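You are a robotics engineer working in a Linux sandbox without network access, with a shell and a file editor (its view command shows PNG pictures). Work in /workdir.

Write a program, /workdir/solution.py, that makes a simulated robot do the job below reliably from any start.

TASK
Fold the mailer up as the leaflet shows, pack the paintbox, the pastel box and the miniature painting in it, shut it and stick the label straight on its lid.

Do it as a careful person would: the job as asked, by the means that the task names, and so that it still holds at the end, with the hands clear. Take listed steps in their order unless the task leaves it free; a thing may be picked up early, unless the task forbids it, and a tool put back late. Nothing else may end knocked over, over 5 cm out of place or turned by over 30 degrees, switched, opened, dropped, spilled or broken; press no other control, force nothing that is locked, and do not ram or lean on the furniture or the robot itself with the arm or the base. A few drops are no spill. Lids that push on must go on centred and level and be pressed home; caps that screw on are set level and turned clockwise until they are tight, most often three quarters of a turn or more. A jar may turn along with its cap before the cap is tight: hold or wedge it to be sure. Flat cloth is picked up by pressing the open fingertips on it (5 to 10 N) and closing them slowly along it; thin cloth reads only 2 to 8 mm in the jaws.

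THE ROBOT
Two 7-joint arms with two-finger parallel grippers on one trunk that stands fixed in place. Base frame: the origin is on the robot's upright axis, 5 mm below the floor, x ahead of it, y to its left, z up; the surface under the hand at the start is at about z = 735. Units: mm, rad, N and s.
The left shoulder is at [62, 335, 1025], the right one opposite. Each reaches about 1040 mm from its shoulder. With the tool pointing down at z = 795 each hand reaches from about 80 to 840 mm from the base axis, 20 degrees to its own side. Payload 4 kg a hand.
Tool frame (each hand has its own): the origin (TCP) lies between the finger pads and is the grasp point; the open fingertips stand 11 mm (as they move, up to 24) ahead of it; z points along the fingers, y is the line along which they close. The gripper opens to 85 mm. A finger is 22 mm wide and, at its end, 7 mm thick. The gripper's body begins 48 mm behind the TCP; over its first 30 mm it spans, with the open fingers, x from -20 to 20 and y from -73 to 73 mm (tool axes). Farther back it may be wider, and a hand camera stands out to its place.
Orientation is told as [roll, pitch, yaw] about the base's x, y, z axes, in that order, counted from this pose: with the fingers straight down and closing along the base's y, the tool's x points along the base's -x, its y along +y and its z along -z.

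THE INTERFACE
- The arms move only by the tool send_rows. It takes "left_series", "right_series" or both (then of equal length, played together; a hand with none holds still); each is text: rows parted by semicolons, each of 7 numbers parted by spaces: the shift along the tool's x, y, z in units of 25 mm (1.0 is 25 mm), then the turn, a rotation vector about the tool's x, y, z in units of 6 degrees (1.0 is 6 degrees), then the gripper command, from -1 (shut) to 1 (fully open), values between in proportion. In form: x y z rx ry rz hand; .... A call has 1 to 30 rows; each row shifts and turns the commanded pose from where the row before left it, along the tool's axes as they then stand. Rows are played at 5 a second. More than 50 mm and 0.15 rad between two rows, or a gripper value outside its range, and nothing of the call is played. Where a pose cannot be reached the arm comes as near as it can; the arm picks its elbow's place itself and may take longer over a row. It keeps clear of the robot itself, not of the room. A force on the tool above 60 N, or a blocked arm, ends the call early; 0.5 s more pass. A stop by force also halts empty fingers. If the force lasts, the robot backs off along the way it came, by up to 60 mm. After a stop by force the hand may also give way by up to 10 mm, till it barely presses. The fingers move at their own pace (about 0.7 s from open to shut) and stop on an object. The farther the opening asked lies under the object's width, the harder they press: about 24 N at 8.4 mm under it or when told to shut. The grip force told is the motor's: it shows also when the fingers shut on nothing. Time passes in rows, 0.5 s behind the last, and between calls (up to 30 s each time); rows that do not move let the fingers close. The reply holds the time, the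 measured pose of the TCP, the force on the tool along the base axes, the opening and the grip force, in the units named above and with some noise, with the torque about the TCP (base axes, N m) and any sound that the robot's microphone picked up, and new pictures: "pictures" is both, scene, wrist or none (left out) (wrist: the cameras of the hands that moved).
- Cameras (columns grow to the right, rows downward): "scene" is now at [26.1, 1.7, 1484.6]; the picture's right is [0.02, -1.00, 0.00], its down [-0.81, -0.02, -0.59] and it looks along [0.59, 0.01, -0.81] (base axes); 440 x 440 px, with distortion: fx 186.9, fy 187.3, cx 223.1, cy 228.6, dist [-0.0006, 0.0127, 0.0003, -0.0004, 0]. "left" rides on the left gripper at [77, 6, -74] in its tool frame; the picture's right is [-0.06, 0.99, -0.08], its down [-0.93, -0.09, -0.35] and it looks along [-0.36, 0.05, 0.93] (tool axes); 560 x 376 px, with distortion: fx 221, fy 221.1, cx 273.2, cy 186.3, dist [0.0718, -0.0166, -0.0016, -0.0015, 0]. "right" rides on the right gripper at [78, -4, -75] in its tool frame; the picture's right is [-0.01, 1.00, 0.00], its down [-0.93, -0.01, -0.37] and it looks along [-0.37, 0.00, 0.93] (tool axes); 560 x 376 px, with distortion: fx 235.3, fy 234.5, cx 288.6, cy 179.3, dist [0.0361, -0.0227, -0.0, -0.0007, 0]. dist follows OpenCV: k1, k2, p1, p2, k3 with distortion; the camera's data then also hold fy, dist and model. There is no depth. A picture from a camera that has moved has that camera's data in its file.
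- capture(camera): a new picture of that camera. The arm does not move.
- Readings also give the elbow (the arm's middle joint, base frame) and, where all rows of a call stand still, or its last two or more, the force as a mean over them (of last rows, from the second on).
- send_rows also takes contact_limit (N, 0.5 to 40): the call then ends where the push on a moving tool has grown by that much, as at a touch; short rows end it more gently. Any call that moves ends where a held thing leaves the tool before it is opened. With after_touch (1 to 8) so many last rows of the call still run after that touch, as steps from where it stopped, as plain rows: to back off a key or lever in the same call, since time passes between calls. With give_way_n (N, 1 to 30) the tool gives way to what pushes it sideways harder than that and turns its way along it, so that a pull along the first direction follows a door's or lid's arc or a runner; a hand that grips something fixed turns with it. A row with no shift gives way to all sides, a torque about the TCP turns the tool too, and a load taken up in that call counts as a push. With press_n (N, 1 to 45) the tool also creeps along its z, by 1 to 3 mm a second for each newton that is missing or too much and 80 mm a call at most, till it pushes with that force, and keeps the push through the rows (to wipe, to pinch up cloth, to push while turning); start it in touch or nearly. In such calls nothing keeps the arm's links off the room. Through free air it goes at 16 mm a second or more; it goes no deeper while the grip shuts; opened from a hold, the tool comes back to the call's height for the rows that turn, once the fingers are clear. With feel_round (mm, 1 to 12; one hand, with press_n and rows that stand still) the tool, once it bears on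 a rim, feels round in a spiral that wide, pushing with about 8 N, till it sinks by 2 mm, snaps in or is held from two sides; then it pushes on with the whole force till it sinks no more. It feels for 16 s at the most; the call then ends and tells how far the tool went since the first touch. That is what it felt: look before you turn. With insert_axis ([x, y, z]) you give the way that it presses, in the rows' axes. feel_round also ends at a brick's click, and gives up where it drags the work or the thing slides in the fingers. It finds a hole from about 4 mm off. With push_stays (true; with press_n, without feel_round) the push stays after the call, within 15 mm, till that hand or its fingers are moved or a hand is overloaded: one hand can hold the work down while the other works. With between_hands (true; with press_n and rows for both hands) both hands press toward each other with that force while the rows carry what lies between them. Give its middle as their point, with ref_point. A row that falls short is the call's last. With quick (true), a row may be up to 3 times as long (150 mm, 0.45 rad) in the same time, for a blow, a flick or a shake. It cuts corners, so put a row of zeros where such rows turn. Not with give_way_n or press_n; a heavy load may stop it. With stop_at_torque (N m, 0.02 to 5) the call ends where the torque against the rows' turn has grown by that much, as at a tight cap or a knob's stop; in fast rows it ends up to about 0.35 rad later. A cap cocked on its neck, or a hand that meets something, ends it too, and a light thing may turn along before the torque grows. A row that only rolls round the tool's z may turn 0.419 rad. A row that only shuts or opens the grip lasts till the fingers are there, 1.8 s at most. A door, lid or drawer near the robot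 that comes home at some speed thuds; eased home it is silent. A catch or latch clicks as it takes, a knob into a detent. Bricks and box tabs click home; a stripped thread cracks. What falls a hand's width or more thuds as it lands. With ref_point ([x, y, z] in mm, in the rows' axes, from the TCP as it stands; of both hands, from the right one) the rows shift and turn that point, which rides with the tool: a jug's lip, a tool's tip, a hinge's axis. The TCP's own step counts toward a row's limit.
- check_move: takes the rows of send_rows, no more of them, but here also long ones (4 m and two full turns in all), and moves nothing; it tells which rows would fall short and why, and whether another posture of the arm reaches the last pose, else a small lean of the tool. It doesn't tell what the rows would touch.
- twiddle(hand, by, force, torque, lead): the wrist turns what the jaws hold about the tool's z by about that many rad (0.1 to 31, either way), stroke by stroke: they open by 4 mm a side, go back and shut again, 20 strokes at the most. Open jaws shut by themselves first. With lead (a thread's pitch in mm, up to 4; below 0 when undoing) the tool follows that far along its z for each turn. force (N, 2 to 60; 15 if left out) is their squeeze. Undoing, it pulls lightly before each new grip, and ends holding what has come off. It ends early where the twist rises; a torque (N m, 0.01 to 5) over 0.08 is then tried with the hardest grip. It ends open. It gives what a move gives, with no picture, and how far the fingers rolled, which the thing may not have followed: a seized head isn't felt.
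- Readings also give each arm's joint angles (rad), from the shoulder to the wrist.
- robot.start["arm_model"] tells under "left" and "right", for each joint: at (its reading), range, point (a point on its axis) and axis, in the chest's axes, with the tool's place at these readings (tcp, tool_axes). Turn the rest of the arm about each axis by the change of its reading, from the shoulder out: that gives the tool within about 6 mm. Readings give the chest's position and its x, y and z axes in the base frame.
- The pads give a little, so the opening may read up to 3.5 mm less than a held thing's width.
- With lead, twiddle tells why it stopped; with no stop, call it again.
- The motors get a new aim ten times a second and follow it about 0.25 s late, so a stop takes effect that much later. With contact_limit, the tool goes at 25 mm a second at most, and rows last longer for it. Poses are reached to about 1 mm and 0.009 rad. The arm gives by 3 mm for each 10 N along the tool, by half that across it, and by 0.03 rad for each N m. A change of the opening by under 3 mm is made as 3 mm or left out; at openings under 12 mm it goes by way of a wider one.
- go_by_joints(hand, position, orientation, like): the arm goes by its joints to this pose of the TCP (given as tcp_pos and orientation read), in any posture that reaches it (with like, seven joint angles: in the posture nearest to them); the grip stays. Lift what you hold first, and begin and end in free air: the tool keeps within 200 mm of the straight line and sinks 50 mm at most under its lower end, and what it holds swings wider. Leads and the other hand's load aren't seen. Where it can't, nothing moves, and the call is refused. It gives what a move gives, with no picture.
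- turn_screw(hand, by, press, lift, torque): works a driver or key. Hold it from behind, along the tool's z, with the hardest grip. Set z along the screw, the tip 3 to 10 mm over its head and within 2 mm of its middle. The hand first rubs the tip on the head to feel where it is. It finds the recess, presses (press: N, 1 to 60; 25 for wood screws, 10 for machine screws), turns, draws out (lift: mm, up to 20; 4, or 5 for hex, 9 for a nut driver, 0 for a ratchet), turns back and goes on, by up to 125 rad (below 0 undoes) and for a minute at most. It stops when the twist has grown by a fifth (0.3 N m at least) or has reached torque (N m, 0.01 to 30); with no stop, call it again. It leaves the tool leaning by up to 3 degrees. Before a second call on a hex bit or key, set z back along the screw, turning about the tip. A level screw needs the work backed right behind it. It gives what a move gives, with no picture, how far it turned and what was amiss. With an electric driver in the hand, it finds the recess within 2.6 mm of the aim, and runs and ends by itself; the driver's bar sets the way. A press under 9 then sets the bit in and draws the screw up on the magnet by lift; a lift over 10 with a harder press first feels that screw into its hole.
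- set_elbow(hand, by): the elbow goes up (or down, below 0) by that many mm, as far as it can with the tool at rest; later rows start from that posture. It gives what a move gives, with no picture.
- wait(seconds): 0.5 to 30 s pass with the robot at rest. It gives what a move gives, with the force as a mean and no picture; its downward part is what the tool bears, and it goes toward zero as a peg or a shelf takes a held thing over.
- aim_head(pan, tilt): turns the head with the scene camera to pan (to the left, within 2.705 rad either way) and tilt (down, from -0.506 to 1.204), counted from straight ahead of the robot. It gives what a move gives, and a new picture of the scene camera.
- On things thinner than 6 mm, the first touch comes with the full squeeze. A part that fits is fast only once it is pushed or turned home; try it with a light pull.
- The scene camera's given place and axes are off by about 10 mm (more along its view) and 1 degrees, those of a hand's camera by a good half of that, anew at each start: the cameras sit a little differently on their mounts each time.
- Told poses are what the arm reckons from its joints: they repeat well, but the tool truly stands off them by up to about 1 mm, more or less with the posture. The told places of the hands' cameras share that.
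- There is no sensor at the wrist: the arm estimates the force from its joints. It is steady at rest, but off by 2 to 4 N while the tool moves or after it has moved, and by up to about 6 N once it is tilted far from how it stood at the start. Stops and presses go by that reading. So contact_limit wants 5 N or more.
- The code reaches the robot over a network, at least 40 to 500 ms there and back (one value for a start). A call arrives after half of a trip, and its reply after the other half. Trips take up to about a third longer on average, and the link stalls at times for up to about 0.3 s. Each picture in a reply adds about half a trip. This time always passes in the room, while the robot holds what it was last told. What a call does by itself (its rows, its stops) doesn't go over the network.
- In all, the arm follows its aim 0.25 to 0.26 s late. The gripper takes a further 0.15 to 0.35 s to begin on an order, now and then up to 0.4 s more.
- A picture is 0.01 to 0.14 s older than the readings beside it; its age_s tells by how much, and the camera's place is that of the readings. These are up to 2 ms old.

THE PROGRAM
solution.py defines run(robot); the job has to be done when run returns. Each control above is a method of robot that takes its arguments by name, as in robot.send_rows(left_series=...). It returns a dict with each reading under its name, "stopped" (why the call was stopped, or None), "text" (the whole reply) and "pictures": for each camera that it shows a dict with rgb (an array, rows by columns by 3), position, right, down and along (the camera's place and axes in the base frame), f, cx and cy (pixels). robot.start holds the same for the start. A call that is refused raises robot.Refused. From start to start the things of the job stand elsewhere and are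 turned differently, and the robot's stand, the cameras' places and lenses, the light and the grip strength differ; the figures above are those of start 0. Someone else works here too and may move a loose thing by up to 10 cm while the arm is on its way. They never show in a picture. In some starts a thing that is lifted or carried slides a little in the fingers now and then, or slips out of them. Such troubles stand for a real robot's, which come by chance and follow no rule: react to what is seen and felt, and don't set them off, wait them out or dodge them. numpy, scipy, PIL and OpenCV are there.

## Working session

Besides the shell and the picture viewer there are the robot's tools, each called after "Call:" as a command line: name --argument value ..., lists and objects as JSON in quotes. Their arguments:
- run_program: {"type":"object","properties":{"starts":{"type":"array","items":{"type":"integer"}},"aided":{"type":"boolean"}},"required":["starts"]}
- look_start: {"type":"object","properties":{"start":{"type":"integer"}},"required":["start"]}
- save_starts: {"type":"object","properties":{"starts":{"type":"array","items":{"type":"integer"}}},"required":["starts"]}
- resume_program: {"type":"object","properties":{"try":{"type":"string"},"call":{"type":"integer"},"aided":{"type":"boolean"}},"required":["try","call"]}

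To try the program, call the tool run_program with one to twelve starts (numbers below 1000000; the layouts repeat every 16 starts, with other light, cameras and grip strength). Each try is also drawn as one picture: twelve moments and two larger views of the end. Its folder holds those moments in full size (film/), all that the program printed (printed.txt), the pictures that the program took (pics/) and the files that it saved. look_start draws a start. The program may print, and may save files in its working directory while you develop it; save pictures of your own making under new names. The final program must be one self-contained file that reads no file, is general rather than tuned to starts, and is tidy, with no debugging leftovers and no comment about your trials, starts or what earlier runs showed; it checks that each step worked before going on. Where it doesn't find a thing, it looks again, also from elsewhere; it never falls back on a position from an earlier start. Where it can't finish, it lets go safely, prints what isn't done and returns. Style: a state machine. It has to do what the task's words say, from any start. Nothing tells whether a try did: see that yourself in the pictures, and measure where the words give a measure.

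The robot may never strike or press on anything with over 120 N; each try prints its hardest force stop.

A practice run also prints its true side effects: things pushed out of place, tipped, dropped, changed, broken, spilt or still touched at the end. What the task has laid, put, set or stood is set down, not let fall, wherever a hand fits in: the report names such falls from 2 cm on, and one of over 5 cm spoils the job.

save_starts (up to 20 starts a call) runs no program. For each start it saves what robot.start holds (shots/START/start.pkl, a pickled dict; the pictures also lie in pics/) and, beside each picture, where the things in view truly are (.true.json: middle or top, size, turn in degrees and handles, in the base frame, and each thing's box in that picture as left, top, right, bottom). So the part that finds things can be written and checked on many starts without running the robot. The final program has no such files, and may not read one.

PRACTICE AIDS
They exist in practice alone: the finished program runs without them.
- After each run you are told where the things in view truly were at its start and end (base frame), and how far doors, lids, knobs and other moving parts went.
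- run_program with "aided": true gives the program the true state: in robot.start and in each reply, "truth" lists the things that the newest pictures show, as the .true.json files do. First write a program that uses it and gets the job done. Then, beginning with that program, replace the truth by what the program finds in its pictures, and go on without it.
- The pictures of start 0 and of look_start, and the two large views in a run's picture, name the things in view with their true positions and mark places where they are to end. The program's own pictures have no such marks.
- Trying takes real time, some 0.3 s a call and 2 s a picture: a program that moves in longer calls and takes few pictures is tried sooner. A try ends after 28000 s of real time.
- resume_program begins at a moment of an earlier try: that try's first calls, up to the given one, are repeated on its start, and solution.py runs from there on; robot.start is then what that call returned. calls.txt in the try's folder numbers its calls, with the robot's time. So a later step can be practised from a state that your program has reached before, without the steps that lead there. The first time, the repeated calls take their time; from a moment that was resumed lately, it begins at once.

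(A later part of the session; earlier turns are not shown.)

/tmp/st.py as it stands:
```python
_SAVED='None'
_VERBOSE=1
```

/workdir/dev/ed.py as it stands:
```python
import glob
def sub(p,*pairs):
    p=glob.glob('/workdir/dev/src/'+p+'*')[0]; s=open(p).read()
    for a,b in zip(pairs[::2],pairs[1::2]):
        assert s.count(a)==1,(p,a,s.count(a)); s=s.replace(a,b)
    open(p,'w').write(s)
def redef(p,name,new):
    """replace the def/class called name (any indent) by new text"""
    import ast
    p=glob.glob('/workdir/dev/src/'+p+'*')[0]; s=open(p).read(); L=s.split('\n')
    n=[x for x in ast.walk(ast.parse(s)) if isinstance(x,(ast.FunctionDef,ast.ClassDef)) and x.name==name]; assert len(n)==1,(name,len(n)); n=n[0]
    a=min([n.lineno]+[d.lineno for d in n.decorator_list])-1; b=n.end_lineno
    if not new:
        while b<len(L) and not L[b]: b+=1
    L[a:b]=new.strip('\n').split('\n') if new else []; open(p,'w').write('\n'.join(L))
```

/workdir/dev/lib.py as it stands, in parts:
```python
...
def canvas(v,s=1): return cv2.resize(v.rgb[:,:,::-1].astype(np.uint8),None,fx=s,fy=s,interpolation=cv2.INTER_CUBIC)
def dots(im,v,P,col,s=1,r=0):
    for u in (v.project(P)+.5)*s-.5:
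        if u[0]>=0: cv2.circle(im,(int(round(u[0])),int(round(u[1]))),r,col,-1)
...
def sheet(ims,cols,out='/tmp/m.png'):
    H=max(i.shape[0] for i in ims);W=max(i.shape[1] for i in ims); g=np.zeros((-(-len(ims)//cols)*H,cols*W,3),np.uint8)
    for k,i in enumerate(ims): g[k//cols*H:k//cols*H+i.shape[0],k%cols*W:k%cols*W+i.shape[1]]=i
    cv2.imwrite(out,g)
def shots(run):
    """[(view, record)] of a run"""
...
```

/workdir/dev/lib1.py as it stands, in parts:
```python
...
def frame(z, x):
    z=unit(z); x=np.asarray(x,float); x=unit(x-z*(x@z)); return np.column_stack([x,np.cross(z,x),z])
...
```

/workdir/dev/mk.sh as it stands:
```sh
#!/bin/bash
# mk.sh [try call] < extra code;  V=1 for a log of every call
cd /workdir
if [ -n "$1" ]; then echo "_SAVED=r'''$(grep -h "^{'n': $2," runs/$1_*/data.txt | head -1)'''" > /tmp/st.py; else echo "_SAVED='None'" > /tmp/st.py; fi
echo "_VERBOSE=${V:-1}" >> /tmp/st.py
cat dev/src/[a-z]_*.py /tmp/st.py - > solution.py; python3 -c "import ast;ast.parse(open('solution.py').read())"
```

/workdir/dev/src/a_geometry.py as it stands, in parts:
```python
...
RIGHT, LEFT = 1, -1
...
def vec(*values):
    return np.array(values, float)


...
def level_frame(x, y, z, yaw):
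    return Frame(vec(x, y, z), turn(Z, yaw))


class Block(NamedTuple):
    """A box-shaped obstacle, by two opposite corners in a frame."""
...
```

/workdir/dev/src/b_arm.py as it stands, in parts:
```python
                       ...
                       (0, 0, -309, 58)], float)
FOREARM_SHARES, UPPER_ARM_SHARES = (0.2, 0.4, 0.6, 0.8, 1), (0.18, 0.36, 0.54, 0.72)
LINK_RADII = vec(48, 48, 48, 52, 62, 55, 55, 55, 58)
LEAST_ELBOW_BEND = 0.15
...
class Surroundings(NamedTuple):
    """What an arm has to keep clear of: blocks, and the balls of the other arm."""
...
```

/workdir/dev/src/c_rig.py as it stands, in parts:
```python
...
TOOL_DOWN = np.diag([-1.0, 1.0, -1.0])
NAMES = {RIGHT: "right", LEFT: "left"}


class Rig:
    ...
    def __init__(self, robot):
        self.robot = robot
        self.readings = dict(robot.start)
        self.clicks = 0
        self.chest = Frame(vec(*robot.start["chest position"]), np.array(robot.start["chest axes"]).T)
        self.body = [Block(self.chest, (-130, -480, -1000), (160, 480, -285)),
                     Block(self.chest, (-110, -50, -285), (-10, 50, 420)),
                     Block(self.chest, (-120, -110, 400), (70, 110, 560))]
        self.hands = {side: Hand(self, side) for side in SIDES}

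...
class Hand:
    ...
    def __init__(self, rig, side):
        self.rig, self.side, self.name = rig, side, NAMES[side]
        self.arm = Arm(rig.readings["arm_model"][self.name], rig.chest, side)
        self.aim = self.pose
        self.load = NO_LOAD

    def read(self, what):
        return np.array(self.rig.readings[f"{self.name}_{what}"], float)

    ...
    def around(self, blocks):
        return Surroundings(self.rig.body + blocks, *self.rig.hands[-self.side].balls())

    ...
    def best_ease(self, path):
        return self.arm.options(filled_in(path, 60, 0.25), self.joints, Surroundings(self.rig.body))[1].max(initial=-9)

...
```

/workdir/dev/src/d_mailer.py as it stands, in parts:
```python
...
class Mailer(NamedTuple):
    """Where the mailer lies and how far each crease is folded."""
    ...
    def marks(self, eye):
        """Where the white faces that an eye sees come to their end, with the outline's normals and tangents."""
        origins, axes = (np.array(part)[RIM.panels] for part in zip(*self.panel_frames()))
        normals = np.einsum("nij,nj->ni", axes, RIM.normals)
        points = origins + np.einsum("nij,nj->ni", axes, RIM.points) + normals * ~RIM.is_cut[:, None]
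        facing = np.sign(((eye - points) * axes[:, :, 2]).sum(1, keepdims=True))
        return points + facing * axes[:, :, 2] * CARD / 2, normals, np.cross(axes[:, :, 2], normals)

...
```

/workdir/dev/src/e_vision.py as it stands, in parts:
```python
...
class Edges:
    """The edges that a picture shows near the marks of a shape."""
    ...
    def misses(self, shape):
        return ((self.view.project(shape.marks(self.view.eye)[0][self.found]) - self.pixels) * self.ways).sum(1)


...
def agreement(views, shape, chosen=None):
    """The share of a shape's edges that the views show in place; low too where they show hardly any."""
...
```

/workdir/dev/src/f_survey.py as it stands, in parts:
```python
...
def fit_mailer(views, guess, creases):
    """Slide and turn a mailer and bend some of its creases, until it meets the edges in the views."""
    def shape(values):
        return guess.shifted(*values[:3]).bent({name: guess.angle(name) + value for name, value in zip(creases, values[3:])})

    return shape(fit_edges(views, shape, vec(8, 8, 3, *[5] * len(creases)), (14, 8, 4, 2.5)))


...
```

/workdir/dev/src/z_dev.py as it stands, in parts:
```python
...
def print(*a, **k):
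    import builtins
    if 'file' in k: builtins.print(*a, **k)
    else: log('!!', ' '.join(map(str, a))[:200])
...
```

```bash
cd /workdir && python3 - <<'E'
exec(open('dev/ed.py').read())
sub('b_','(0.2, 0.4, 0.6, 0.8, 1), (0.18','(0, 0.2, 0.4, 0.6, 0.8, 1), (0.18','vec(48, 48, 48, 52','vec(35, 48, 48, 48, 52')
sub('c_','''        self.body = [Block(self.chest, (-130, -480, -1000), (160, 480, -285)),
                     Block(self.chest, (-110, -50, -285), (-10, 50, 420)),
                     Block(self.chest, (-120, -110, 400), (70, 110, 560))]
''','','''        self.aim = self.pose
        self.load''','''        self.body = [Block(rig.chest, low, high) for low, high in BODY_PARTS]
        self.body += [Block(rig.chest, (10, y - 52, -285), (114, y + 52, top)) for y, top in ((-side * 335, -90), (side * 335, 120))]
        self.aim = self.pose
        self.load''','Surroundings(self.rig.body + blocks','Surroundings(self.body + blocks','Surroundings(self.rig.body)','Surroundings(self.body)',
'''NAMES = {RIGHT: "right", LEFT: "left"}
''','''NAMES = {RIGHT: "right", LEFT: "left"}
BODY_PARTS = [((-130, -480, -1000), (160, 480, -285)), ((-110, -50, -285), (-10, 50, 420)), ((-120, -110, 400), (70, 110, 560))]
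''')
E
rm /tmp/places{0,2,4,10}.txt; python3 dev/dry2.py RIGHT_EARS 0 2 4 10; dev/mk.sh <<'E'
_UNTIL='RIGHT_EARS'; _TRUE=True
E
```

```text
0 t24 calls3 gbj3 slack0.70 make_room:280>look_down:197 gap(573, make_room:280>look_down:197) (999,) n call
    reply = getattr(self.robot, control)(**arguments)
  File "/workdir/dev/fake2.py", line 29, in send_rows
    s.each()
    ~~~~~~^^
  File "/workdir/dev/dry2.py", line 50, in each
    g=min(clearance(c,q,j.rig.body+j.fixtures()).min() for c,q in ((c1,r1),(c2,r2)))
  File "/workdir/dev/dry2.py", line 50, in <genexpr>
    g=min(clearance(c,q,j.rig.body+j.fixtures()).min() for c,q in ((c1,r1),(c2,r2)))
                        ^^^^^^^^^^
AttributeError: Rig object has no attribute body

2 t25 calls3 gbj3 slack0.71 make_room:280>look_down:197 gap(573, make_room:280>look_down:197) (999,) n call
    reply = getattr(self.robot, control)(**arguments)
  File "/workdir/dev/fake2.py", line 29, in send_rows
    s.each()
    ~~~~~~^^
  File "/workdir/dev/dry2.py", line 50, in each
    g=min(clearance(c,q,j.rig.body+j.fixtures()).min() for c,q in ((c1,r1),(c2,r2)))
  File "/workdir/dev/dry2.py", line 50, in <genexpr>
    g=min(clearance(c,q,j.rig.body+j.fixtures()).min() for c,q in ((c1,r1),(c2,r2)))
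                        ^^^^^^^^^^
AttributeError: Rig object has no attribute body

4 t24 calls3 gbj3 slack0.71 make_room:280>look_down:197 gap(574, make_room:280>look_down:197) (999,) n call
    reply = getattr(self.robot, control)(**arguments)
  File "/workdir/dev/fake2.py", line 29, in send_rows
    s.each()
    ~~~~~~^^
  File "/workdir/dev/dry2.py", line 50, in each
    g=min(clearance(c,q,j.rig.body+j.fixtures()).min() for c,q in ((c1,r1),(c2,r2)))
  File "/workdir/dev/dry2.py", line 50, in <genexpr>
    g=min(clearance(c,q,j.rig.body+j.fixtures()).min() for c,q in ((c1,r1),(c2,r2)))
                        ^^^^^^^^^^
AttributeError: Rig object has no attribute body

10 t23 calls3 gbj3 slack0.70 make_room:280>look_down:197 gap(570, make_room:280>look_down:197) (999,) n call
    reply = getattr(self.robot, control)(**arguments)
  File "/workdir/dev/fake2.py", line 29, in send_rows
    s.each()
    ~~~~~~^^
  File "/workdir/dev/dry2.py", line 50, in each
    g=min(clearance(c,q,j.rig.body+j.fixtures()).min() for c,q in ((c1,r1),(c2,r2)))
  File "/workdir/dev/dry2.py", line 50, in <genexpr>
    g=min(clearance(c,q,j.rig.body+j.fixtures()).min() for c,q in ((c1,r1),(c2,r2)))
                        ^^^^^^^^^^
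AttributeError: Rig object has no attribute body
```

Call:
run_program --starts '[32,33,34,38]' --aided true

```text
start 32: the program ran to its end; ended at 439 s after 213 calls; force stops 0; side effects: none; picture: runs/056_start32/film.png
truly, at the start (base frame, mm): mailer middle [557.0, 91.0, 737.0], turned -127.0 degrees; paintbox middle [356.0, 318.0, 744.0], turned 103.0 degrees; mailer inside top [560.0, 89.0, 738.0], turned -127.0 degrees; pastel box middle [559.0, 418.0, 743.0], turned 17.0 degrees; miniature painting middle [462.0, 380.0, 743.0], turned 172.0 degrees; label middle [511.0, -239.0, 810.0], turned -100.0 degrees; mailer right front ear middle [411.0, 51.0, 737.0], turned to -0.0 degrees (shut 90.0, open 0.0); mailer left front ear middle [558.0, 242.0, 737.0], turned to -0.0 degrees (shut 90.0, open 0.0); mailer right wall top middle [453.0, -45.0, 737.0], turned to 0.0 degrees (shut 90.0, open 0.0); mailer right inner wall middle [430.0, -75.0, 737.0], turned to 0.0 degrees (shut 90.0, open 0.0); mailer right outer wall middle [476.0, -15.0, 737.0], turned to -0.0 degrees (shut 90.0, open 0.0); mailer left inner wall middle [684.0, 258.0, 737.0], turned to 0.0 degrees (shut 90.0, open 0.0); mailer left wall top middle [661.0, 228.0, 737.0], turned to 0.0 degrees (shut 90.0, open 0.0); mailer left outer wall middle [638.0, 197.0, 737.0], turned to -0.0 degrees (shut 90.0, open 0.0); mailer right back ear middle [556.0, -60.0, 737.0], turned to 0.0 degrees (shut 90.0, open 0.0); mailer front wall middle [484.0, 147.0, 737.0], turned to 0.0 degrees (shut 90.0, open 0.0)
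truly, at the end (base frame, mm): mailer middle [459.0, 125.0, 737.0], turned -104.0 degrees; paintbox middle [502.0, 639.0, 744.0], turned 103.0 degrees; mailer inside top [463.0, 124.0, 738.0], turned -104.0 degrees; pastel box middle [658.0, 437.0, 743.0], turned 17.0 degrees; miniature painting middle [362.0, 561.0, 743.0], turned 173.0 degrees; label middle [511.0, -239.0, 810.0], turned -100.0 degrees
truly, parts that move: mailer right front ear turns from 90 (shut) to 0 (open) degrees: -0 at the start, -0 to -0 on the way, 0 at the end; mailer left front ear turns from 90 (shut) to 0 (open) degrees: -0 at the start, -0 to -0 on the way, 0 at the end; mailer right wall top turns from 90 (shut) to 0 (open) degrees: 0 at the start, 0 to 0 on the way, -0 at the end; mailer right inner wall turns from 90 (shut) to 0 (open) degrees: 0 at the start, 0 to 0 on the way, 0 at the end; mailer right outer wall turns from 90 (shut) to 0 (open) degrees: -0 at the start, -0 to -0 on the way, 0 at the end; mailer left inner wall turns from 90 (shut) to 0 (open) degrees: 0 at the start, 0 to 0 on the way, 0 at the end; mailer left wall top turns from 90 (shut) to 0 (open) degrees: 0 at the start, 0 to 0 on the way, 0 at the end; mailer left outer wall turns from 90 (shut) to 0 (open) degrees: -0 at the start, -0 to -0 on the way, 0 at the end

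start 33: the program ran to its end; ended at 1213 s after 609 calls; force stops 0; side effects: none; picture: runs/056_start33/film.png
truly, at the start (base frame, mm): mailer middle [604.0, -268.0, 725.0], turned 83.0 degrees; paintbox middle [571.0, 197.0, 731.0], turned -72.0 degrees; mailer inside top [600.0, -267.0, 726.0], turned 83.0 degrees; pastel box middle [598.0, 55.0, 732.0], turned 107.0 degrees; miniature painting middle [460.0, 154.0, 731.0], turned 58.0 degrees; label middle [379.0, -497.0, 798.0], turned -107.0 degrees; label feeder middle [413.0, -507.0, 761.0], turned -107.0 degrees; mailer left back ear middle [498.0, -376.0, 725.0], turned to 0.0 degrees (shut 90.0, open 0.0); mailer left wall top middle [582.0, -438.0, 725.0], turned to 0.0 degrees (shut 90.0, open 0.0); mailer left outer wall middle [587.0, -400.0, 725.0], turned to -0.0 degrees (shut 90.0, open 0.0); mailer left inner wall middle [577.0, -475.0, 725.0], turned to 0.0 degrees (shut 90.0, open 0.0); mailer left lid wing middle [408.0, -356.0, 725.0], turned to 0.0 degrees (shut 90.0, open 0.0); mailer back wall middle [512.0, -256.0, 725.0], turned to -0.0 degrees (shut 90.0, open 0.0); mailer right lid wing middle [437.0, -132.0, 725.0], turned to 0.0 degrees (shut 90.0, open 0.0); mailer left front ear middle [679.0, -399.0, 725.0], turned to -0.0 degrees (shut 90.0, open 0.0); mailer right inner wall middle [631.0, -60.0, 725.0], turned to 0.0 degrees (shut 90.0, open 0.0)
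truly, at the end (base frame, mm): mailer middle [564.0, 28.0, 725.0], turned -98.0 degrees; paintbox middle [490.0, 378.0, 731.0], turned -72.0 degrees; mailer inside top [568.0, 27.0, 727.0], turned -98.0 degrees; pastel box middle [638.0, 355.0, 732.0], turned 107.0 degrees; miniature painting middle [400.0, 254.0, 731.0], turned 58.0 degrees; label middle [379.0, -497.0, 798.0], turned -107.0 degrees; mailer right wall top middle [541.0, -143.0, 725.0], turned to 0.3 degrees (shut 90.0, open 0.0); mailer right inner wall middle [536.0, -180.0, 725.0], turned to 0.2 degrees (shut 90.0, open 0.0); mailer right outer wall middle [546.0, -105.0, 725.0], turned to 0.0 degrees (shut 90.0, open 0.0); mailer right lid wing middle [643.0, -97.0, 845.0], turned to -1.5 degrees (shut 90.0, open 0.0); mailer right back ear middle [620.0, -101.0, 756.0], turned to -12.2 degrees (shut 90.0, open 0.0); mailer right front ear middle [484.0, -83.0, 758.0], turned to -9.4 degrees (shut 90.0, open 0.0); mailer lid middle [658.0, 15.0, 845.0], turned to -0.1 degrees (shut 90.0, open 0.0); mailer back wall middle [631.0, 19.0, 759.0], turned to 72.8 degrees (shut 90.0, open 0.0); mailer front wall middle [504.0, 35.0, 760.0], turned to 85.7 degrees (shut 90.0, open 0.0); mailer tuck flap middle [683.0, 12.0, 929.0], turned to 1.0 degrees (shut 90.0, open 0.0)
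truly, parts that move: mailer left back ear turns from 90 (shut) to 0 (open) degrees: 0 at the start, -27.8 to 0.1 on the way, -12.2 at the end; mailer left wall top turns from 90 (shut) to 0 (open) degrees: 0 at the start, -0.3 to 4.6 on the way, 0.6 at the end; mailer left outer wall turns from 90 (shut) to 0 (open) degrees: -0 at the start, -15.9 to 1.2 on the way, -0.1 at the end; mailer left inner wall turns from 90 (shut) to 0 (open) degrees: 0 at the start, 0 to 4.1 on the way, 0.7 at the end; mailer left lid wing turns from 90 (shut) to 0 (open) degrees: 0 at the start, 0 to 1.4 on the way, 1.4 at the end; mailer back wall turns from 90 (shut) to 0 (open) degrees: -0 at the start, -0 to 148.3 on the way, 72.8 at the end; mailer right lid wing turns from 90 (shut) to 0 (open) degrees: 0 at the start, -1.5 to 0.8 on the way, -1.5 at the end; mailer left front ear turns from 90 (shut) to 0 (open) degrees: -0 at the start, -22.5 to 0.1 on the way, -9.4 at the end

start 34: the program ran to its end; ended at 899 s after 470 calls; force stops 0; side effects: none; picture: runs/056_start34/film.png
truly, at the start (base frame, mm): mailer middle [590.0, 252.0, 733.0], turned -180.0 degrees; paintbox middle [557.0, 462.0, 739.0], turned 157.0 degrees; mailer inside top [590.0, 248.0, 734.0], turned -180.0 degrees; pastel box middle [395.0, 534.0, 740.0], turned -127.0 degrees; miniature painting middle [398.0, 388.0, 740.0], turned -76.0 degrees; label middle [476.0, -143.0, 806.0], turned -75.0 degrees; mailer right lid wing middle [478.0, 68.0, 733.0], turned to 0.0 degrees (shut 90.0, open 0.0); mailer right back ear middle [470.0, 160.0, 733.0], turned to 0.0 degrees (shut 90.0, open 0.0); mailer right inner wall middle [381.0, 251.0, 733.0], turned to 0.0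 degrees (shut 90.0, open 0.0); mailer right wall top middle [418.0, 251.0, 733.0], turned to 0.0 degrees (shut 90.0, open 0.0); mailer right outer wall middle [457.0, 251.0, 733.0], turned to -0.0 degrees (shut 90.0, open 0.0); label feeder middle [511.0, -134.0, 769.0], turned -75.0 degrees; mailer lid middle [591.0, 68.0, 733.0], turned to -0.0 degrees (shut 90.0, open 0.0); mailer right front ear middle [469.0, 343.0, 733.0], turned to -0.0 degrees (shut 90.0, open 0.0); mailer back wall middle [591.0, 159.0, 733.0], turned to -0.0 degrees (shut 90.0, open 0.0); mailer tuck flap middle [591.0, -19.0, 733.0], turned to -0.0 degrees (shut 90.0, open 0.0)
truly, at the end (base frame, mm): mailer middle [493.0, 329.0, 733.0], turned -105.0 degrees; paintbox middle [595.0, 658.0, 739.0], turned 157.0 degrees; mailer inside top [497.0, 328.0, 734.0], turned -105.0 degrees; pastel box middle [433.0, 655.0, 740.0], turned -126.0 degrees; miniature painting middle [300.0, 627.0, 740.0], turned -77.0 degrees; label middle [476.0, -143.0, 806.0], turned -75.0 degrees; mailer right inner wall middle [439.0, 127.0, 733.0], turned to 0.2 degrees (shut 90.0, open 0.0); mailer right wall top middle [449.0, 163.0, 733.0], turned to 0.0 degrees (shut 90.0, open 0.0); mailer right front ear middle [401.0, 230.0, 766.0], turned to -8.3 degrees (shut 90.0, open 0.0); mailer right outer wall middle [459.0, 200.0, 733.0], turned to -0.0 degrees (shut 90.0, open 0.0); mailer right lid wing middle [546.0, 198.0, 856.0], turned to 0.1 degrees (shut 90.0, open 0.0); mailer right back ear middle [530.0, 195.0, 764.0], turned to -12.1 degrees (shut 90.0, open 0.0); mailer front wall middle [435.0, 345.0, 767.0], turned to 85.5 degrees (shut 90.0, open 0.0); mailer lid middle [575.0, 308.0, 856.0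], turned to -0.0 degrees (shut 90.0, open 0.0); mailer back wall middle [556.0, 313.0, 767.0], turned to 77.6 degrees (shut 90.0, open 0.0); mailer tuck flap middle [593.0, 303.0, 941.0], turned to 1.0 degrees (shut 90.0, open 0.0)
truly, parts that move: mailer right lid wing turns from 90 (shut) to 0 (open) degrees: 0 at the start, 0 to 0.2 on the way, 0.1 at the end; mailer right back ear turns from 90 (shut) to 0 (open) degrees: 0 at the start, -27.8 to 0.2 on the way, -12.1 at the end; mailer right inner wall turns from 90 (shut) to 0 (open) degrees: 0 at the start, 0 to 0.2 on the way, 0.2 at the end; mailer right wall top turns from 90 (shut) to 0 (open) degrees: 0 at the start, -0.1 to 0.2 on the way, 0 at the end; mailer right outer wall turns from 90 (shut) to 0 (open) degrees: -0 at the start, -0 to 1.2 on the way, -0 at the end; mailer lid turns from 90 (shut) to 0 (open) degrees: -0 at the start, -0 to 9.3 on the way, -0 at the end; mailer right front ear turns from 90 (shut) to 0 (open) degrees: -0 at the start, -20.9 to 0.2 on the way, -8.3 at the end; mailer back wall turns from 90 (shut) to 0 (open) degrees: -0 at the start, -0 to 148.2 on the way, 77.6 at the end

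start 38: the program ran to its end; ended at 1150 s after 547 calls; force stops 0; side effects: none; picture: runs/056_start38/film.png
truly, at the start (base frame, mm): mailer middle [544.0, -17.0, 722.0], turned 30.0 degrees; paintbox middle [325.0, 456.0, 729.0], turned 131.0 degrees; mailer inside top [542.0, -13.0, 724.0], turned 30.0 degrees; pastel box middle [488.0, 319.0, 728.0], turned 54.0 degrees; miniature painting middle [631.0, 293.0, 729.0], turned -132.0 degrees; label middle [312.0, -288.0, 796.0], turned -116.0 degrees; mailer left front ear middle [484.0, -156.0, 722.0], turned to -0.0 degrees (shut 90.0, open 0.0); mailer front wall middle [590.0, -97.0, 722.0], turned to 0.0 degrees (shut 90.0, open 0.0); mailer left outer wall middle [428.0, -83.0, 722.0], turned to -0.0 degrees (shut 90.0, open 0.0); mailer left wall top middle [395.0, -102.0, 722.0], turned to 0.0 degrees (shut 90.0, open 0.0); mailer left inner wall middle [362.0, -120.0, 722.0], turned to 0.0 degrees (shut 90.0, open 0.0); mailer tuck flap middle [410.0, 218.0, 722.0], turned to -0.0 degrees (shut 90.0, open 0.0); mailer right lid wing middle [552.0, 198.0, 722.0], turned to 0.0 degrees (shut 90.0, open 0.0); label feeder middle [344.0, -303.0, 758.0], turned -116.0 degrees; mailer left back ear middle [394.0, 3.0, 722.0], turned to 0.0 degrees (shut 90.0, open 0.0); mailer right front ear middle [694.0, -37.0, 722.0], turned to -0.0 degrees (shut 90.0, open 0.0)
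truly, at the end (base frame, mm): mailer middle [527.0, 62.0, 722.0], turned -91.0 degrees; paintbox middle [325.0, 456.0, 729.0], turned 131.0 degrees; mailer inside top [531.0, 62.0, 724.0], turned -91.0 degrees; pastel box middle [469.0, 458.0, 728.0], turned 53.0 degrees; miniature painting middle [590.0, 412.0, 729.0], turned -132.0 degrees; label middle [312.0, -288.0, 796.0], turned -116.0 degrees; mailer right wall top middle [523.0, -109.0, 722.0], turned to 0.2 degrees (shut 90.0, open 0.0); mailer right inner wall middle [523.0, -147.0, 722.0], turned to 0.0 degrees (shut 90.0, open 0.0); mailer right outer wall middle [524.0, -71.0, 722.0], turned to -0.0 degrees (shut 90.0, open 0.0); mailer right front ear middle [460.0, -56.0, 755.0], turned to -9.4 degrees (shut 90.0, open 0.0); mailer right back ear middle [600.0, -59.0, 751.0], turned to -11.4 degrees (shut 90.0, open 0.0); mailer right lid wing middle [627.0, -53.0, 840.0], turned to -1.0 degrees (shut 90.0, open 0.0); mailer back wall middle [599.0, 61.0, 755.0], turned to 67.0 degrees (shut 90.0, open 0.0); mailer front wall middle [467.0, 64.0, 757.0], turned to 85.8 degrees (shut 90.0, open 0.0); mailer lid middle [629.0, 60.0, 840.0], turned to 5.2 degrees (shut 90.0, open 0.0); mailer tuck flap middle [656.0, 59.0, 923.0], turned to 0.8 degrees (shut 90.0, open 0.0)
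truly, parts that move: mailer left front ear turns from 90 (shut) to 0 (open) degrees: -0 at the start, -22.5 to -0 on the way, -9.5 at the end; mailer front wall turns from 90 (shut) to 0 (open) degrees: 0 at the start, 0 to 146.2 on the way, 85.8 at the end; mailer left outer wall turns from 90 (shut) to 0 (open) degrees: -0 at the start, -1.6 to 0.9 on the way, -0 at the end; mailer left wall top turns from 90 (shut) to 0 (open) degrees: 0 at the start, -0.2 to 0.8 on the way, 0.4 at the end; mailer left inner wall turns from 90 (shut) to 0 (open) degrees: 0 at the start, 0 to 1.2 on the way, 0.5 at the end; mailer tuck flap turns from 90 (shut) to 0 (open) degrees: -0 at the start, -0 to 1.6 on the way, 0.8 at the end; mailer right lid wing turns from 90 (shut) to 0 (open) degrees: 0 at the start, -1 to 1.4 on the way, -1 at the end; mailer left back ear turns from 90 (shut) to 0 (open) degrees: 0 at the start, -26.8 to 0.1 on the way, -11.4 at the end
```

```bash
cd /workdir && sed -i 's/j.rig.body+j.fixtures()/j.hands[1].body[:3]+j.fixtures()/' dev/dry2.py; for n in 32 33 34 38; do echo "#### $n"; grep -v '^    \.' runs/056_start$n/log.txt | cut -c1-210; done
```

```text
#### 32
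== SURVEY #0 t0 cpu0
== CALIBRATE #6 t23 cpu4
== PLAN #42 t80 cpu8
   0.66 [470.  90. 737.] -58 s-1 0.67 [510. 270. 737.] -90 s1 0.70 [610.  30. 737.] -74 s-1 0.52 [470.  30. 737.] -82 s-1
== MAKE_ROOM #45 t89 cpu87
== ALIGN_BLANK #99 t195 cpu90
   I a0.71 #105 [557.5  91.1 737. ] -126.5 err[ 0.4 -0.3 -1.5] -0.5 tilt0 
!! Trouble while sliding the blank into reach: the mailer does not look as it should
== ALIGN_BLANK #141 t278 cpu94
!! Trouble while sliding the blank into reach: the mailer does not look as it should
== ALIGN_BLANK #165 t332 cpu97
!! Trouble while sliding the blank into reach: the mailer does not look as it should
== ALIGN_BLANK #189 t385 cpu101
!! Trouble while sliding the blank into reach: the mailer does not look as it should
!! Not done: sliding the blank into reach; raising the front wall; raising the back wall; creasing the back wall; creasing the front wall; sliding the mailer to the right hand; folding the right ears in;
end #213 t439 real 12482..12942 cpu 104
#### 33
== SURVEY #0 t0 cpu0
== CALIBRATE #6 t22 cpu4
== PLAN #54 t100 cpu7
   0.67 [450.  -90.  723.3] -114 s1 0.79 [570.   30.  723.3] -98 s1 0.85 [530.  -60.  723.3] -90 s-1 0.75 [530.    0.  723.3] -74 s-1
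== MAKE_ROOM #57 t107 cpu72
== ALIGN_BLANK #111 t221 cpu75
   I a0.95 #117 [ 603.4 -267.7  723.3] 82.4 err[-0.3 -0.7  0.2] 0.6 tilt0 
   I a0.91 #146 [518.1 -96.6 723.3] 116.4 err[-0.3  0.3  0.2] 0.6 tilt0 
   refused go_by_joints it found no way there; nothing moved
!! Trouble while sliding the blank into reach: go_by_joints was refused: it found no way there; nothing moved
== ALIGN_BLANK #162 t319 cpu80
   I a0.96 #186 [ 489.1 -106.3  723.3] 140.2 err[-0.5 -0.8  0.2] -0.2 tilt0 
   I a0.95 #219 [459.1 -97.5 723.3] 166.1 err[ 0.2 -0.5  0.2] -0.1 tilt0 
   I a0.97 #250 [451.  -97.8 723.3] -175.6 err[-0.   0.2  0.2] 0.6 tilt0 
   I a0.94 #280 [466.  -81.2 723.3] -139.6 err[-0.1 -0.2  0.2] 0.6 tilt0 
   I a0.96 #311 [452.6 -88.5 723.3] -121.8 err[0.2 0.6 0.2] -0.2 tilt0 
   I a0.93 #332 [451.  -90.2 723.3] -116.2 err[-0.6  0.8  0.2] 0.2 tilt0 
== RAISE_FRONT #332 t701 cpu93
   I a0.96 #344 [451.1 -90.1 723.3] -116.1 err[-0.5  0.7  0.2] 0.1 tilt0 
   I a0.95 #366 [452.7 -91.9 723.3] -115.2 err[-0.1  0.3  0.2] 0.2 tilt0 FW=28(29)
== RAISE_BACK #366 t759 cpu94
   I a0.92 #378 [452.6 -91.7 723.3] -115.2 err[0.1 0.5 0.2] 0.2 tilt0 FW=28(29)
   I a0.94 #406 [452.4 -91.4 723.3] -115.1 err[0.3 0.7 0.2] 0.1 tilt0 FW=29(29)
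!! Trouble while raising the back wall: the back wall still lies flat
== RAISE_BACK #408 t840 cpu96
   I a0.97 #419 [452.  -91.3 723.3] -115.2 err[-0.7  0.8  0.2] 0.2 tilt0 FW=28(29)
   I a0.96 #443 [453.8 -89.3 723.3] -112.7 err[-0.3  0.   0.2] 0.7 tilt0 FW=29(28)
!! Trouble while raising the back wall: the back wall still lies flat
== RAISE_BACK #445 t906 cpu98
   I a0.96 #455 [453.9 -88.5 723.3] -112.7 err[-0.5 -0.1  0.2] -0.3 tilt0 FW=28(28)
   I a0.78 #481 [454.9 -87.4 723.3] -111.6 err[-0.4 -0.1  0.2] 0.6 tilt0 BW=38(39) FW=28(28) L=2(1)
== CREASE_BACK #481 t974 cpu100
   I a0.84 #493 [455.1 -87.5 723.3] -111.6 err[-0.5 -0.3  0.2] 0.6 tilt0 BW=39(39) FW=28(28)
   I a0.82 #517 [454.8 -87.1 723.3] -111.6 err[-0.2  0.2  0.2] 0.6 tilt0 BW=87(87) FW=28 L=2(2) LBE=-12(-12) RBE=-8
== CREASE_FRONT #517 t1036 cpu103
   I a0.78 #544 [458.3 -88.2 723.3] -110.6 err[-0.4  0.5  0.2] 0.6 tilt0 BW=87(87) FW=87(87) LBE=-12(-12) LFE=-8(-9) RBE=-12 RFE=-9
== ALIGN_RIGHT #544 t1088 cpu105
   I a0.81 #550 [458.3 -88.5 723.3] -110.6 err[-0.7  0.5  0.2] 0.6 tilt0 BW=87(87) FW=86(87) LBE=-13(-12) LFE=-8(-9) RBE=-12 RFE=-9
   I a0.73 #591 [541.6  25.8 723.3] -100.6 err[-0.3  0.4  0.2] 0.6 tilt0 BW=80(79) FW=86(86) L=-2(-0) LBE=-13 LFE=-9 RBE=-13(-12) RFE=-10(-9)
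   I a0.70 #608 [563.2  27.5 723.3] -97.8 err[-0.6  0.7  0.2] -0.2 tilt0 BW=73(73) FW=86(86) L=18(-0) LBE=-12 LFE=-9 RBE=-12(-12) RFE=-9(-9)
== RIGHT_EARS #608 t1212 cpu110
end #608 t1212 real 12482..13885 cpu 110
#### 34
== SURVEY #0 t0 cpu0
== CALIBRATE #6 t23 cpu4
== PLAN #50 t95 cpu7
   0.36 [470. 210. 731.] -58 s-1 0.62 [490. 330. 731.] -106 s1 0.66 [510. 240. 731.] -90 s-1 0.40 [550. 240. 731.] -98 s-1
== MAKE_ROOM #53 t102 cpu67
== ALIGN_BLANK #110 t222 cpu70
   I a0.92 #117 [591.1 250.9 731. ] -180.0 err[ 1.1 -1.1  0.5] -0.0 tilt0 
   I a0.93 #146 [490.2 283.8 731. ] -150.3 err[ 0.9 -0.8  0.5] 0.3 tilt0 
   I a0.95 #172 [461.5 280.5 731. ] -126.7 err[-0.1 -0.7  0.5] -0.3 tilt0 
   I a0.94 #198 [459.  248.4 731. ] -106.7 err[-0.3 -1.1  0.5] -0.3 tilt0 
   I a0.90 #226 [463.1 220.4 731. ] -68.2 err[-1.  -0.8  0.5] 0.2 tilt0 
   I a0.93 #246 [468.4 216.  731. ] -60.9 err[-0.7 -1.2  0.5] -0.1 tilt0 
   I a0.94 #264 [467.6 213.  731. ] -59.3 err[-1.2  0.   0.5] 0.3 tilt0 
== RAISE_FRONT #264 t523 cpu81
   I a0.91 #274 [467.6 213.  731. ] -59.3 err[-1.1 -0.1  0.5] 0.3 tilt0 
   I a0.95 #298 [469.8 215.1 731. ] -60.3 err[-1.2 -0.3  0.5] 0.3 tilt0 FW=25(27)
== RAISE_BACK #298 t581 cpu83
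   I a0.97 #310 [470.1 215.6 731. ] -60.3 err[-0.9 -0.7  0.5] 0.3 tilt0 FW=25(27)
   I a0.93 #338 [471.1 215.  731. ] -61.8 err[-0.  -0.1  0.5] -0.2 tilt0 BW=38(39) FW=27(27) L=2(1)
== CREASE_BACK #338 t656 cpu85
   I a0.96 #351 [471.1 214.8 731. ] -61.8 err[-0.2  0.   0.5] -0.2 tilt0 BW=38(38) FW=26(27) L=2
   I a0.89 #374 [470.6 214.6 731. ] -61.6 err[-0.7 -0.3  0.5] 0.6 tilt0 BW=86(87) FW=25 L=3(2) LBE=-12 RBE=-12(-12)
== CREASE_FRONT #374 t719 cpu87
   I a0.88 #399 [475.  216.4 731. ] -62.9 err[-1.  -0.7  0.5] -0.1 tilt0 BW=87(86) FW=86(86) LBE=-13 LFE=-8 RBE=-12(-12) RFE=-8(-8)
== ALIGN_RIGHT #399 t768 cpu89
   I a0.88 #406 [474.9 216.3 731. ] -62.9 err[-1.  -0.5  0.5] -0.1 tilt0 BW=87(86) FW=86(86) LBE=-13 LFE=-8 RBE=-12(-12) RFE=-8(-8)
   I a0.88 #438 [494.  314.5 731. ] -94.7 err[-0.4 -1.1  0.5] -0.3 tilt0 BW=78(78) FW=85(86) LBE=-12(-12) LFE=-8(-8) RBE=-12 RFE=-9
   I a0.84 #454 [494.4 326.4 731. ] -103.1 err[-0.5 -0.5  0.5] 0.1 tilt0 BW=78(78) FW=85(86) LBE=-12 LFE=-8 RBE=-13(-12) RFE=-8(-8)
   I a0.88 #470 [494.  328.9 731. ] -105.1 err[ 0.2 -1.   0.5] 0.1 tilt0 BW=78(78) FW=85(86) LBE=-12 LFE=-8 RBE=-13(-12) RFE=-8(-8)
== RIGHT_EARS #470 t899 cpu94
end #470 t899 real 12482..13520 cpu 94
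#### 38
== SURVEY #0 t0 cpu0
== CALIBRATE #6 t22 cpu4
== PLAN #55 t112 cpu7
   0.82 [450.   30.  720.6] -106 s1 0.84 [530.   60.  720.6] -90 s1 0.81 [530.  -90.  720.6] -90 s-1 0.62 [550.   30.  720.6] -74 s-1
== MAKE_ROOM #58 t121 cpu52
   # 84 ['stopped in row 4 (left hand): the held thing left the tool; the commanded pose is now the measured one']
!! Trouble while moving the goods out of the blank's way: the pastel box slipped out of the fingers
== MAKE_ROOM #88 t203 cpu55
== ALIGN_BLANK #106 t233 cpu57
   I a0.96 #112 [544.  -17.  720.6] 29.8 err[-0.  -0.  -0.1] 0.2 tilt0 
   I a0.91 #139 [520.9 -26.6 720.6] 7.5 err[ 0.2  0.6 -0.1] -0.5 tilt0 
   I a0.98 #166 [488.6 -27.5 720.6] -20.4 err[ 0.6 -0.3 -0.1] -0.6 tilt0 
   I a0.98 #193 [481.  -21.4 720.6] -43.2 err[-0.3  0.2 -0.1] 0.2 tilt0 
   I a0.97 #220 [474.6 -12.5 720.6] -62.1 err[-0.2  0.6 -0.1] 0.1 tilt0 
   I a0.98 #249 [451.8  15.5 720.6] -93.8 err[-0.6  0.2 -0.1] -0.2 tilt0 
   I a0.90 #267 [451.6  23.1 720.6] -101.8 err[-1.   0.2 -0.1] -0.2 tilt0 
   I a0.97 #287 [450.9  26.2 720.6] -103.9 err[-0.8 -0.1 -0.1] -0.1 tilt0 
== RAISE_FRONT #287 t596 cpu71
   I a0.98 #300 [451.   26.6 720.6] -103.9 err[-0.6  0.9 -0.1] -0.1 tilt0 
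   I a0.97 #323 [452.8  25.7 720.6] -103.2 err[-0.4  0.1 -0.1] 0.2 tilt0 FW=29(30)
== RAISE_BACK #323 t668 cpu72
   I a0.97 #335 [452.3  25.6 720.6] -103.1 err[-0.6  0.6 -0.1] 0.1 tilt0 FW=29(30)
   I a0.84 #362 [453.4  26.2 720.6] -101.9 err[-0.9  0.4 -0.1] -0.1 tilt0 BW=39(39) FW=29(30) L=2(1)
== CREASE_BACK #362 t750 cpu74
   I a0.87 #374 [453.1  26.5 720.6] -101.8 err[-0.7  0.8 -0.1] -0.2 tilt0 BW=38(39) FW=30(30) L=2(1)
   I a0.90 #396 [452.1  26.5 720.6] -102.2 err[-0.4 -0.2 -0.1] -0.8 tilt0 BW=87(87) FW=29(30) L=2 LBE=-12(-12) RBE=-12
== CREASE_FRONT #396 t815 cpu76
   I a0.87 #421 [455.5  26.2 720.6] -101.1 err[ 0.1  0.5 -0.1] 0.1 tilt0 BW=86(86) FW=87(87) LBE=-12(-12) LFE=-9(-10) RBE=-12 RFE=-9
== ALIGN_RIGHT #421 t868 cpu78
   I a0.86 #431 [455.2  26.3 720.6] -101.3 err[-0.8  0.7 -0.1] 0.3 tilt0 BW=86 FW=87(87) LBE=-12 LFE=-9(-10) RBE=-12(-12) RFE=-8(-10)
   I a0.86 #472 [517.7  54.4 720.6] -92.1 err[-0.7  1.2 -0.1] 0.1 tilt0 BW=82(82) FW=86(86) L=3(3) LBE=-12(-12) LFE=-10(-10) RBE=-12 RFE=-10(-10)
   I a0.90 #501 [484.3  87.2 720.6] -106.5 err[-0.   0.7 -0.1] -0.5 tilt0 BW=75(76) FW=86(86) L=6(6) LBE=-11(-12) LFE=-9(-10) RBE=-12 RFE=-7
   I a0.88 #530 [522.8  64.2 720.6] -93.2 err[ 0.2  0.2 -0.1] 0.2 tilt0 BW=66(67) FW=86(86) L=5(5) LBE=-12(-11) LFE=-10(-10) RBE=-12 RFE=-7(-9)
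   I a0.86 #547 [526.8  62.1 720.6] -91.2 err[ 0.1  0.2 -0.1] 0.2 tilt0 BW=67(67) FW=86(86) L=5(5) LBE=-12 LFE=-10 RBE=-12(-11) RFE=-8(-9)
== RIGHT_EARS #547 t1150 cpu90
end #547 t1150 real 12465..13642 cpu 90
```

```bash
cd /workdir && g(){ awk -v a=$2 -v b=$3 '/^    \./{n=substr($1,2)+0} n>=a&&n<=b' runs/$1/log.txt | sed 's/  */ /g;s/\[ /[/g' | cut -c1-150; }; g 056_start38 127 134; echo; g 056_start33 381 398;echo; g 056_start33 425 436; echo; g 056_start33 462 472; python3 - <<'E'
exec(open('/workdir/dev/lib.py').read())
S=shots('056_start32'); ims=[]
print(S[-1][1]['job']['mounts'])
for v,r in S:
    if r['camera']!='scene' and 100<r['n']<135:
        t=r['truth']['mailer']; m=Mailer(level_frame(*t['centre'][:2],r['job']['mailer'].frame.o[2],t['yaw']),{}); m=fit_mailer([v],m,[]); e=Edges(v,m,2.5); P=m.marks(v.eye)[0]
        im=canvas(v); dots(im,v,P[e.sought],(0,0,255)); dots(im,v,P[e.found[abs(e.misses(m))<1.3]],(0,200,0)); ims.append(im); print(r['n'],r['camera'],agreement([v],m),m.frame.o)
sheet(ims[:4],2)
E
```

```text
 .127 t270 w look:1547
 .129 t274 g stand_aside:1515 r[-314.5 -347.3 270.4] F[1 0 -4] g0.0 s0.77
 .130 t277 g stand_aside:1515 r[-650.6 -378.7 315. ] F[1 1 -2] g0.0 s0.71
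 .131 t281 g stand_aside:1515 l[203.7 497.3 210.4] F[0 -1 1] g0.0 s0.88
 .132 t284 g stand_aside:1515 l[19.1 782.1 315.5] F[1 -1 -1] g0.0 s0.70
 .134 t290 s look:1546 r[-13.5 -134.9 205.7] F[0 0 -3] g0.0 s0.84

 .381 t788 g approach:1498 r[-280.6 121.2 464. ] F[-1 -1 3] g44.4 s1.10
 .382 t790 g approach:1498 r[75.2 267.7 55.4] F[0 1 1] g44.4 s0.96
 .383 t792 s approach:1498 r[75.1 268.7 54.4] F[-1 0 1] g14.3 s0.95
 .384 t793 s follow:1502 r[76.4 267.8 9. ] F[0 -1 1] g14.3 s1.00
 .385 t794 s lift_edge:1761 r[76.1 268.3 6.4] F[1 0 2] g14.3 s0.99
 .386 t795 s lift_edge:1761 r[76.1 268.3 3.9] F[0 1 2] g14.3 s0.99
 .387 t796 s lift_edge:1761 r[76.1 268.4 3.5] F[1 1 4] g14.3 s1.00
 .388 t798 s follow:1502 r[101.8 268.3 1.7] F[0 1 2] g14.3 s1.06
 .389 t799 s lift_edge:1764 r[99.5 268.6 1.9] F[0 1 1] g14.3 s1.06
 .390 t800 s lift_edge:1764 r[96.8 268.6 1.4] F[0 1 2] g14.3 s1.05
 .391 t801 s lift_edge:1764 r[95.6 269.1 2.4] F[3 1 3] g14.3 s1.04
 .392 t802 s lift_edge:1764 r[95.3 269.2 2.4] F[4 1 4] g14.3 s1.04
 .393 t809 s follow:1502 r[91.5 261.5 4.5] F[0 0 4] g14.3 s1.00
 .394 t813 s follow:1502 r[75.8 263. 9. ] F[2 1 2] g14.3 s0.98
 .395 t819 s follow:1502 r[62.1 35.7 205.5] F[1 1 1] g0.0 s0.48
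 .396 t822 s follow:1502 r[71.9 233. 111.4] F[0 0 1] g0.0 s0.93
 .397 t823 s withdraw:1508 r[72.9 233.4 112.1] F[-1 1 1] g0.0 s0.93
 .398 t825 s withdraw:1511 r[122.3 238.1 161.3] F[-2 1 -1] g0.0 s0.96

 .425 t865 s follow:1502 r[102.9 268.9 0.9] F[0 -1 0] g12.8 s1.04
 .426 t866 s lift_edge:1764 r[99.7 268.2 0.8] F[0 -1 0] g12.8 s1.04
 .427 t867 s lift_edge:1764 r[97.6 268.1 1.4] F[0 -1 1] g12.8 s1.04
 .428 t868 s lift_edge:1764 r[96.1 268.5 1.9] F[2 -1 2] g12.3 s1.03
 .429 t869 s lift_edge:1764 r[95.1 268.9 2. ] F[5 -2 3] g12.3 s1.02
 .430 t876 s follow:1502 r[92.6 261.8 3.9] F[6 1 1] g12.3 s1.01
 .431 t880 s follow:1502 r[76.1 265.2 11.1] F[4 2 2] g12.8 s0.94
 .432 t886 s follow:1502 r[59.5 34.4 204.2] F[-3 1 1] g0.0 s0.49
 .433 t888 s follow:1502 r[70.2 232.4 109.8] F[1 1 3] g0.0 s0.93
 .434 t889 s withdraw:1508 r[70.3 232.3 110.1] F[0 2 3] g0.0 s0.93
 .435 t891 s withdraw:1511 r[118.7 235.9 160.1] F[-1 0 2] g0.0 s0.95
 .436 t894 g look:1546 r[78.3 198.6 329.9] F[-1 1 1] g0.0 s0.99

 .462 t935 s lift_edge:1761 r[74. 268.6 3.4] F[-1 1 7] g14.1 s0.98
 .463 t937 s follow:1502 r[101.7 267.6 1.4] F[-1 -2 1] g14.1 s1.03
 .464 t938 s lift_edge:1764 r[99.6 267.5 1.3] F[-1 -1 1] g14.1 s1.02
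 .465 t940 s lift_edge:1764 r[96.8 267.5 0.9] F[-1 -2 0] g14.1 s1.01
 .466 t941 s lift_edge:1764 r[94.8 267.5 1.5] F[-1 -3 1] g14.1 s1.01
 .467 t942 s lift_edge:1764 r[94.1 267.6 1.5] F[2 -3 3] g13.6 s1.00
 .468 t948 s follow:1502 r[93.7 261.8 2.6] F[4 0 3] g14.1 s1.03
 .469 t953 s follow:1502 r[73.3 261.9 8.1] F[0 0 0] g14.1 s0.90
 .470 t959 s follow:1502 r[60.3 34.7 204.9] F[-1 1 0] g0.0 s0.51
 .471 t961 s follow:1502 r[71. 232.9 109.7] F[-2 1 1] g0.0 s0.97
 .472 t962 s withdraw:1508 r[71.1 232.5 110. ] F[-2 1 1] g0.0 s0.96
{'scene': array([ 1.9, -0.1,  5.4, -0.2, -0.8, -0.5,  0.2]), 'right': array([-1.3, -2.1, 10.4,  0.4, -0.2, -0.4, -0.1]), 'left': array([ -1.8,  -6.7, -11.9,  -0.3,   0.1,  -1.3,   4.3])}
102 left 0.7239057239057239 [557.1  91.  737. ]
105 left 0.7538940809968847 [557.9  91.3 737. ]
118 left 0.6178861788617886 [455.7 126.7 737. ]
121 left 0.610236220472441 [456. 125. 737.]
128 left 0.4788732394366197 [455.3 127.6 737. ]
131 left 0.5052631578947369 [456.5 126.1 737. ]
```

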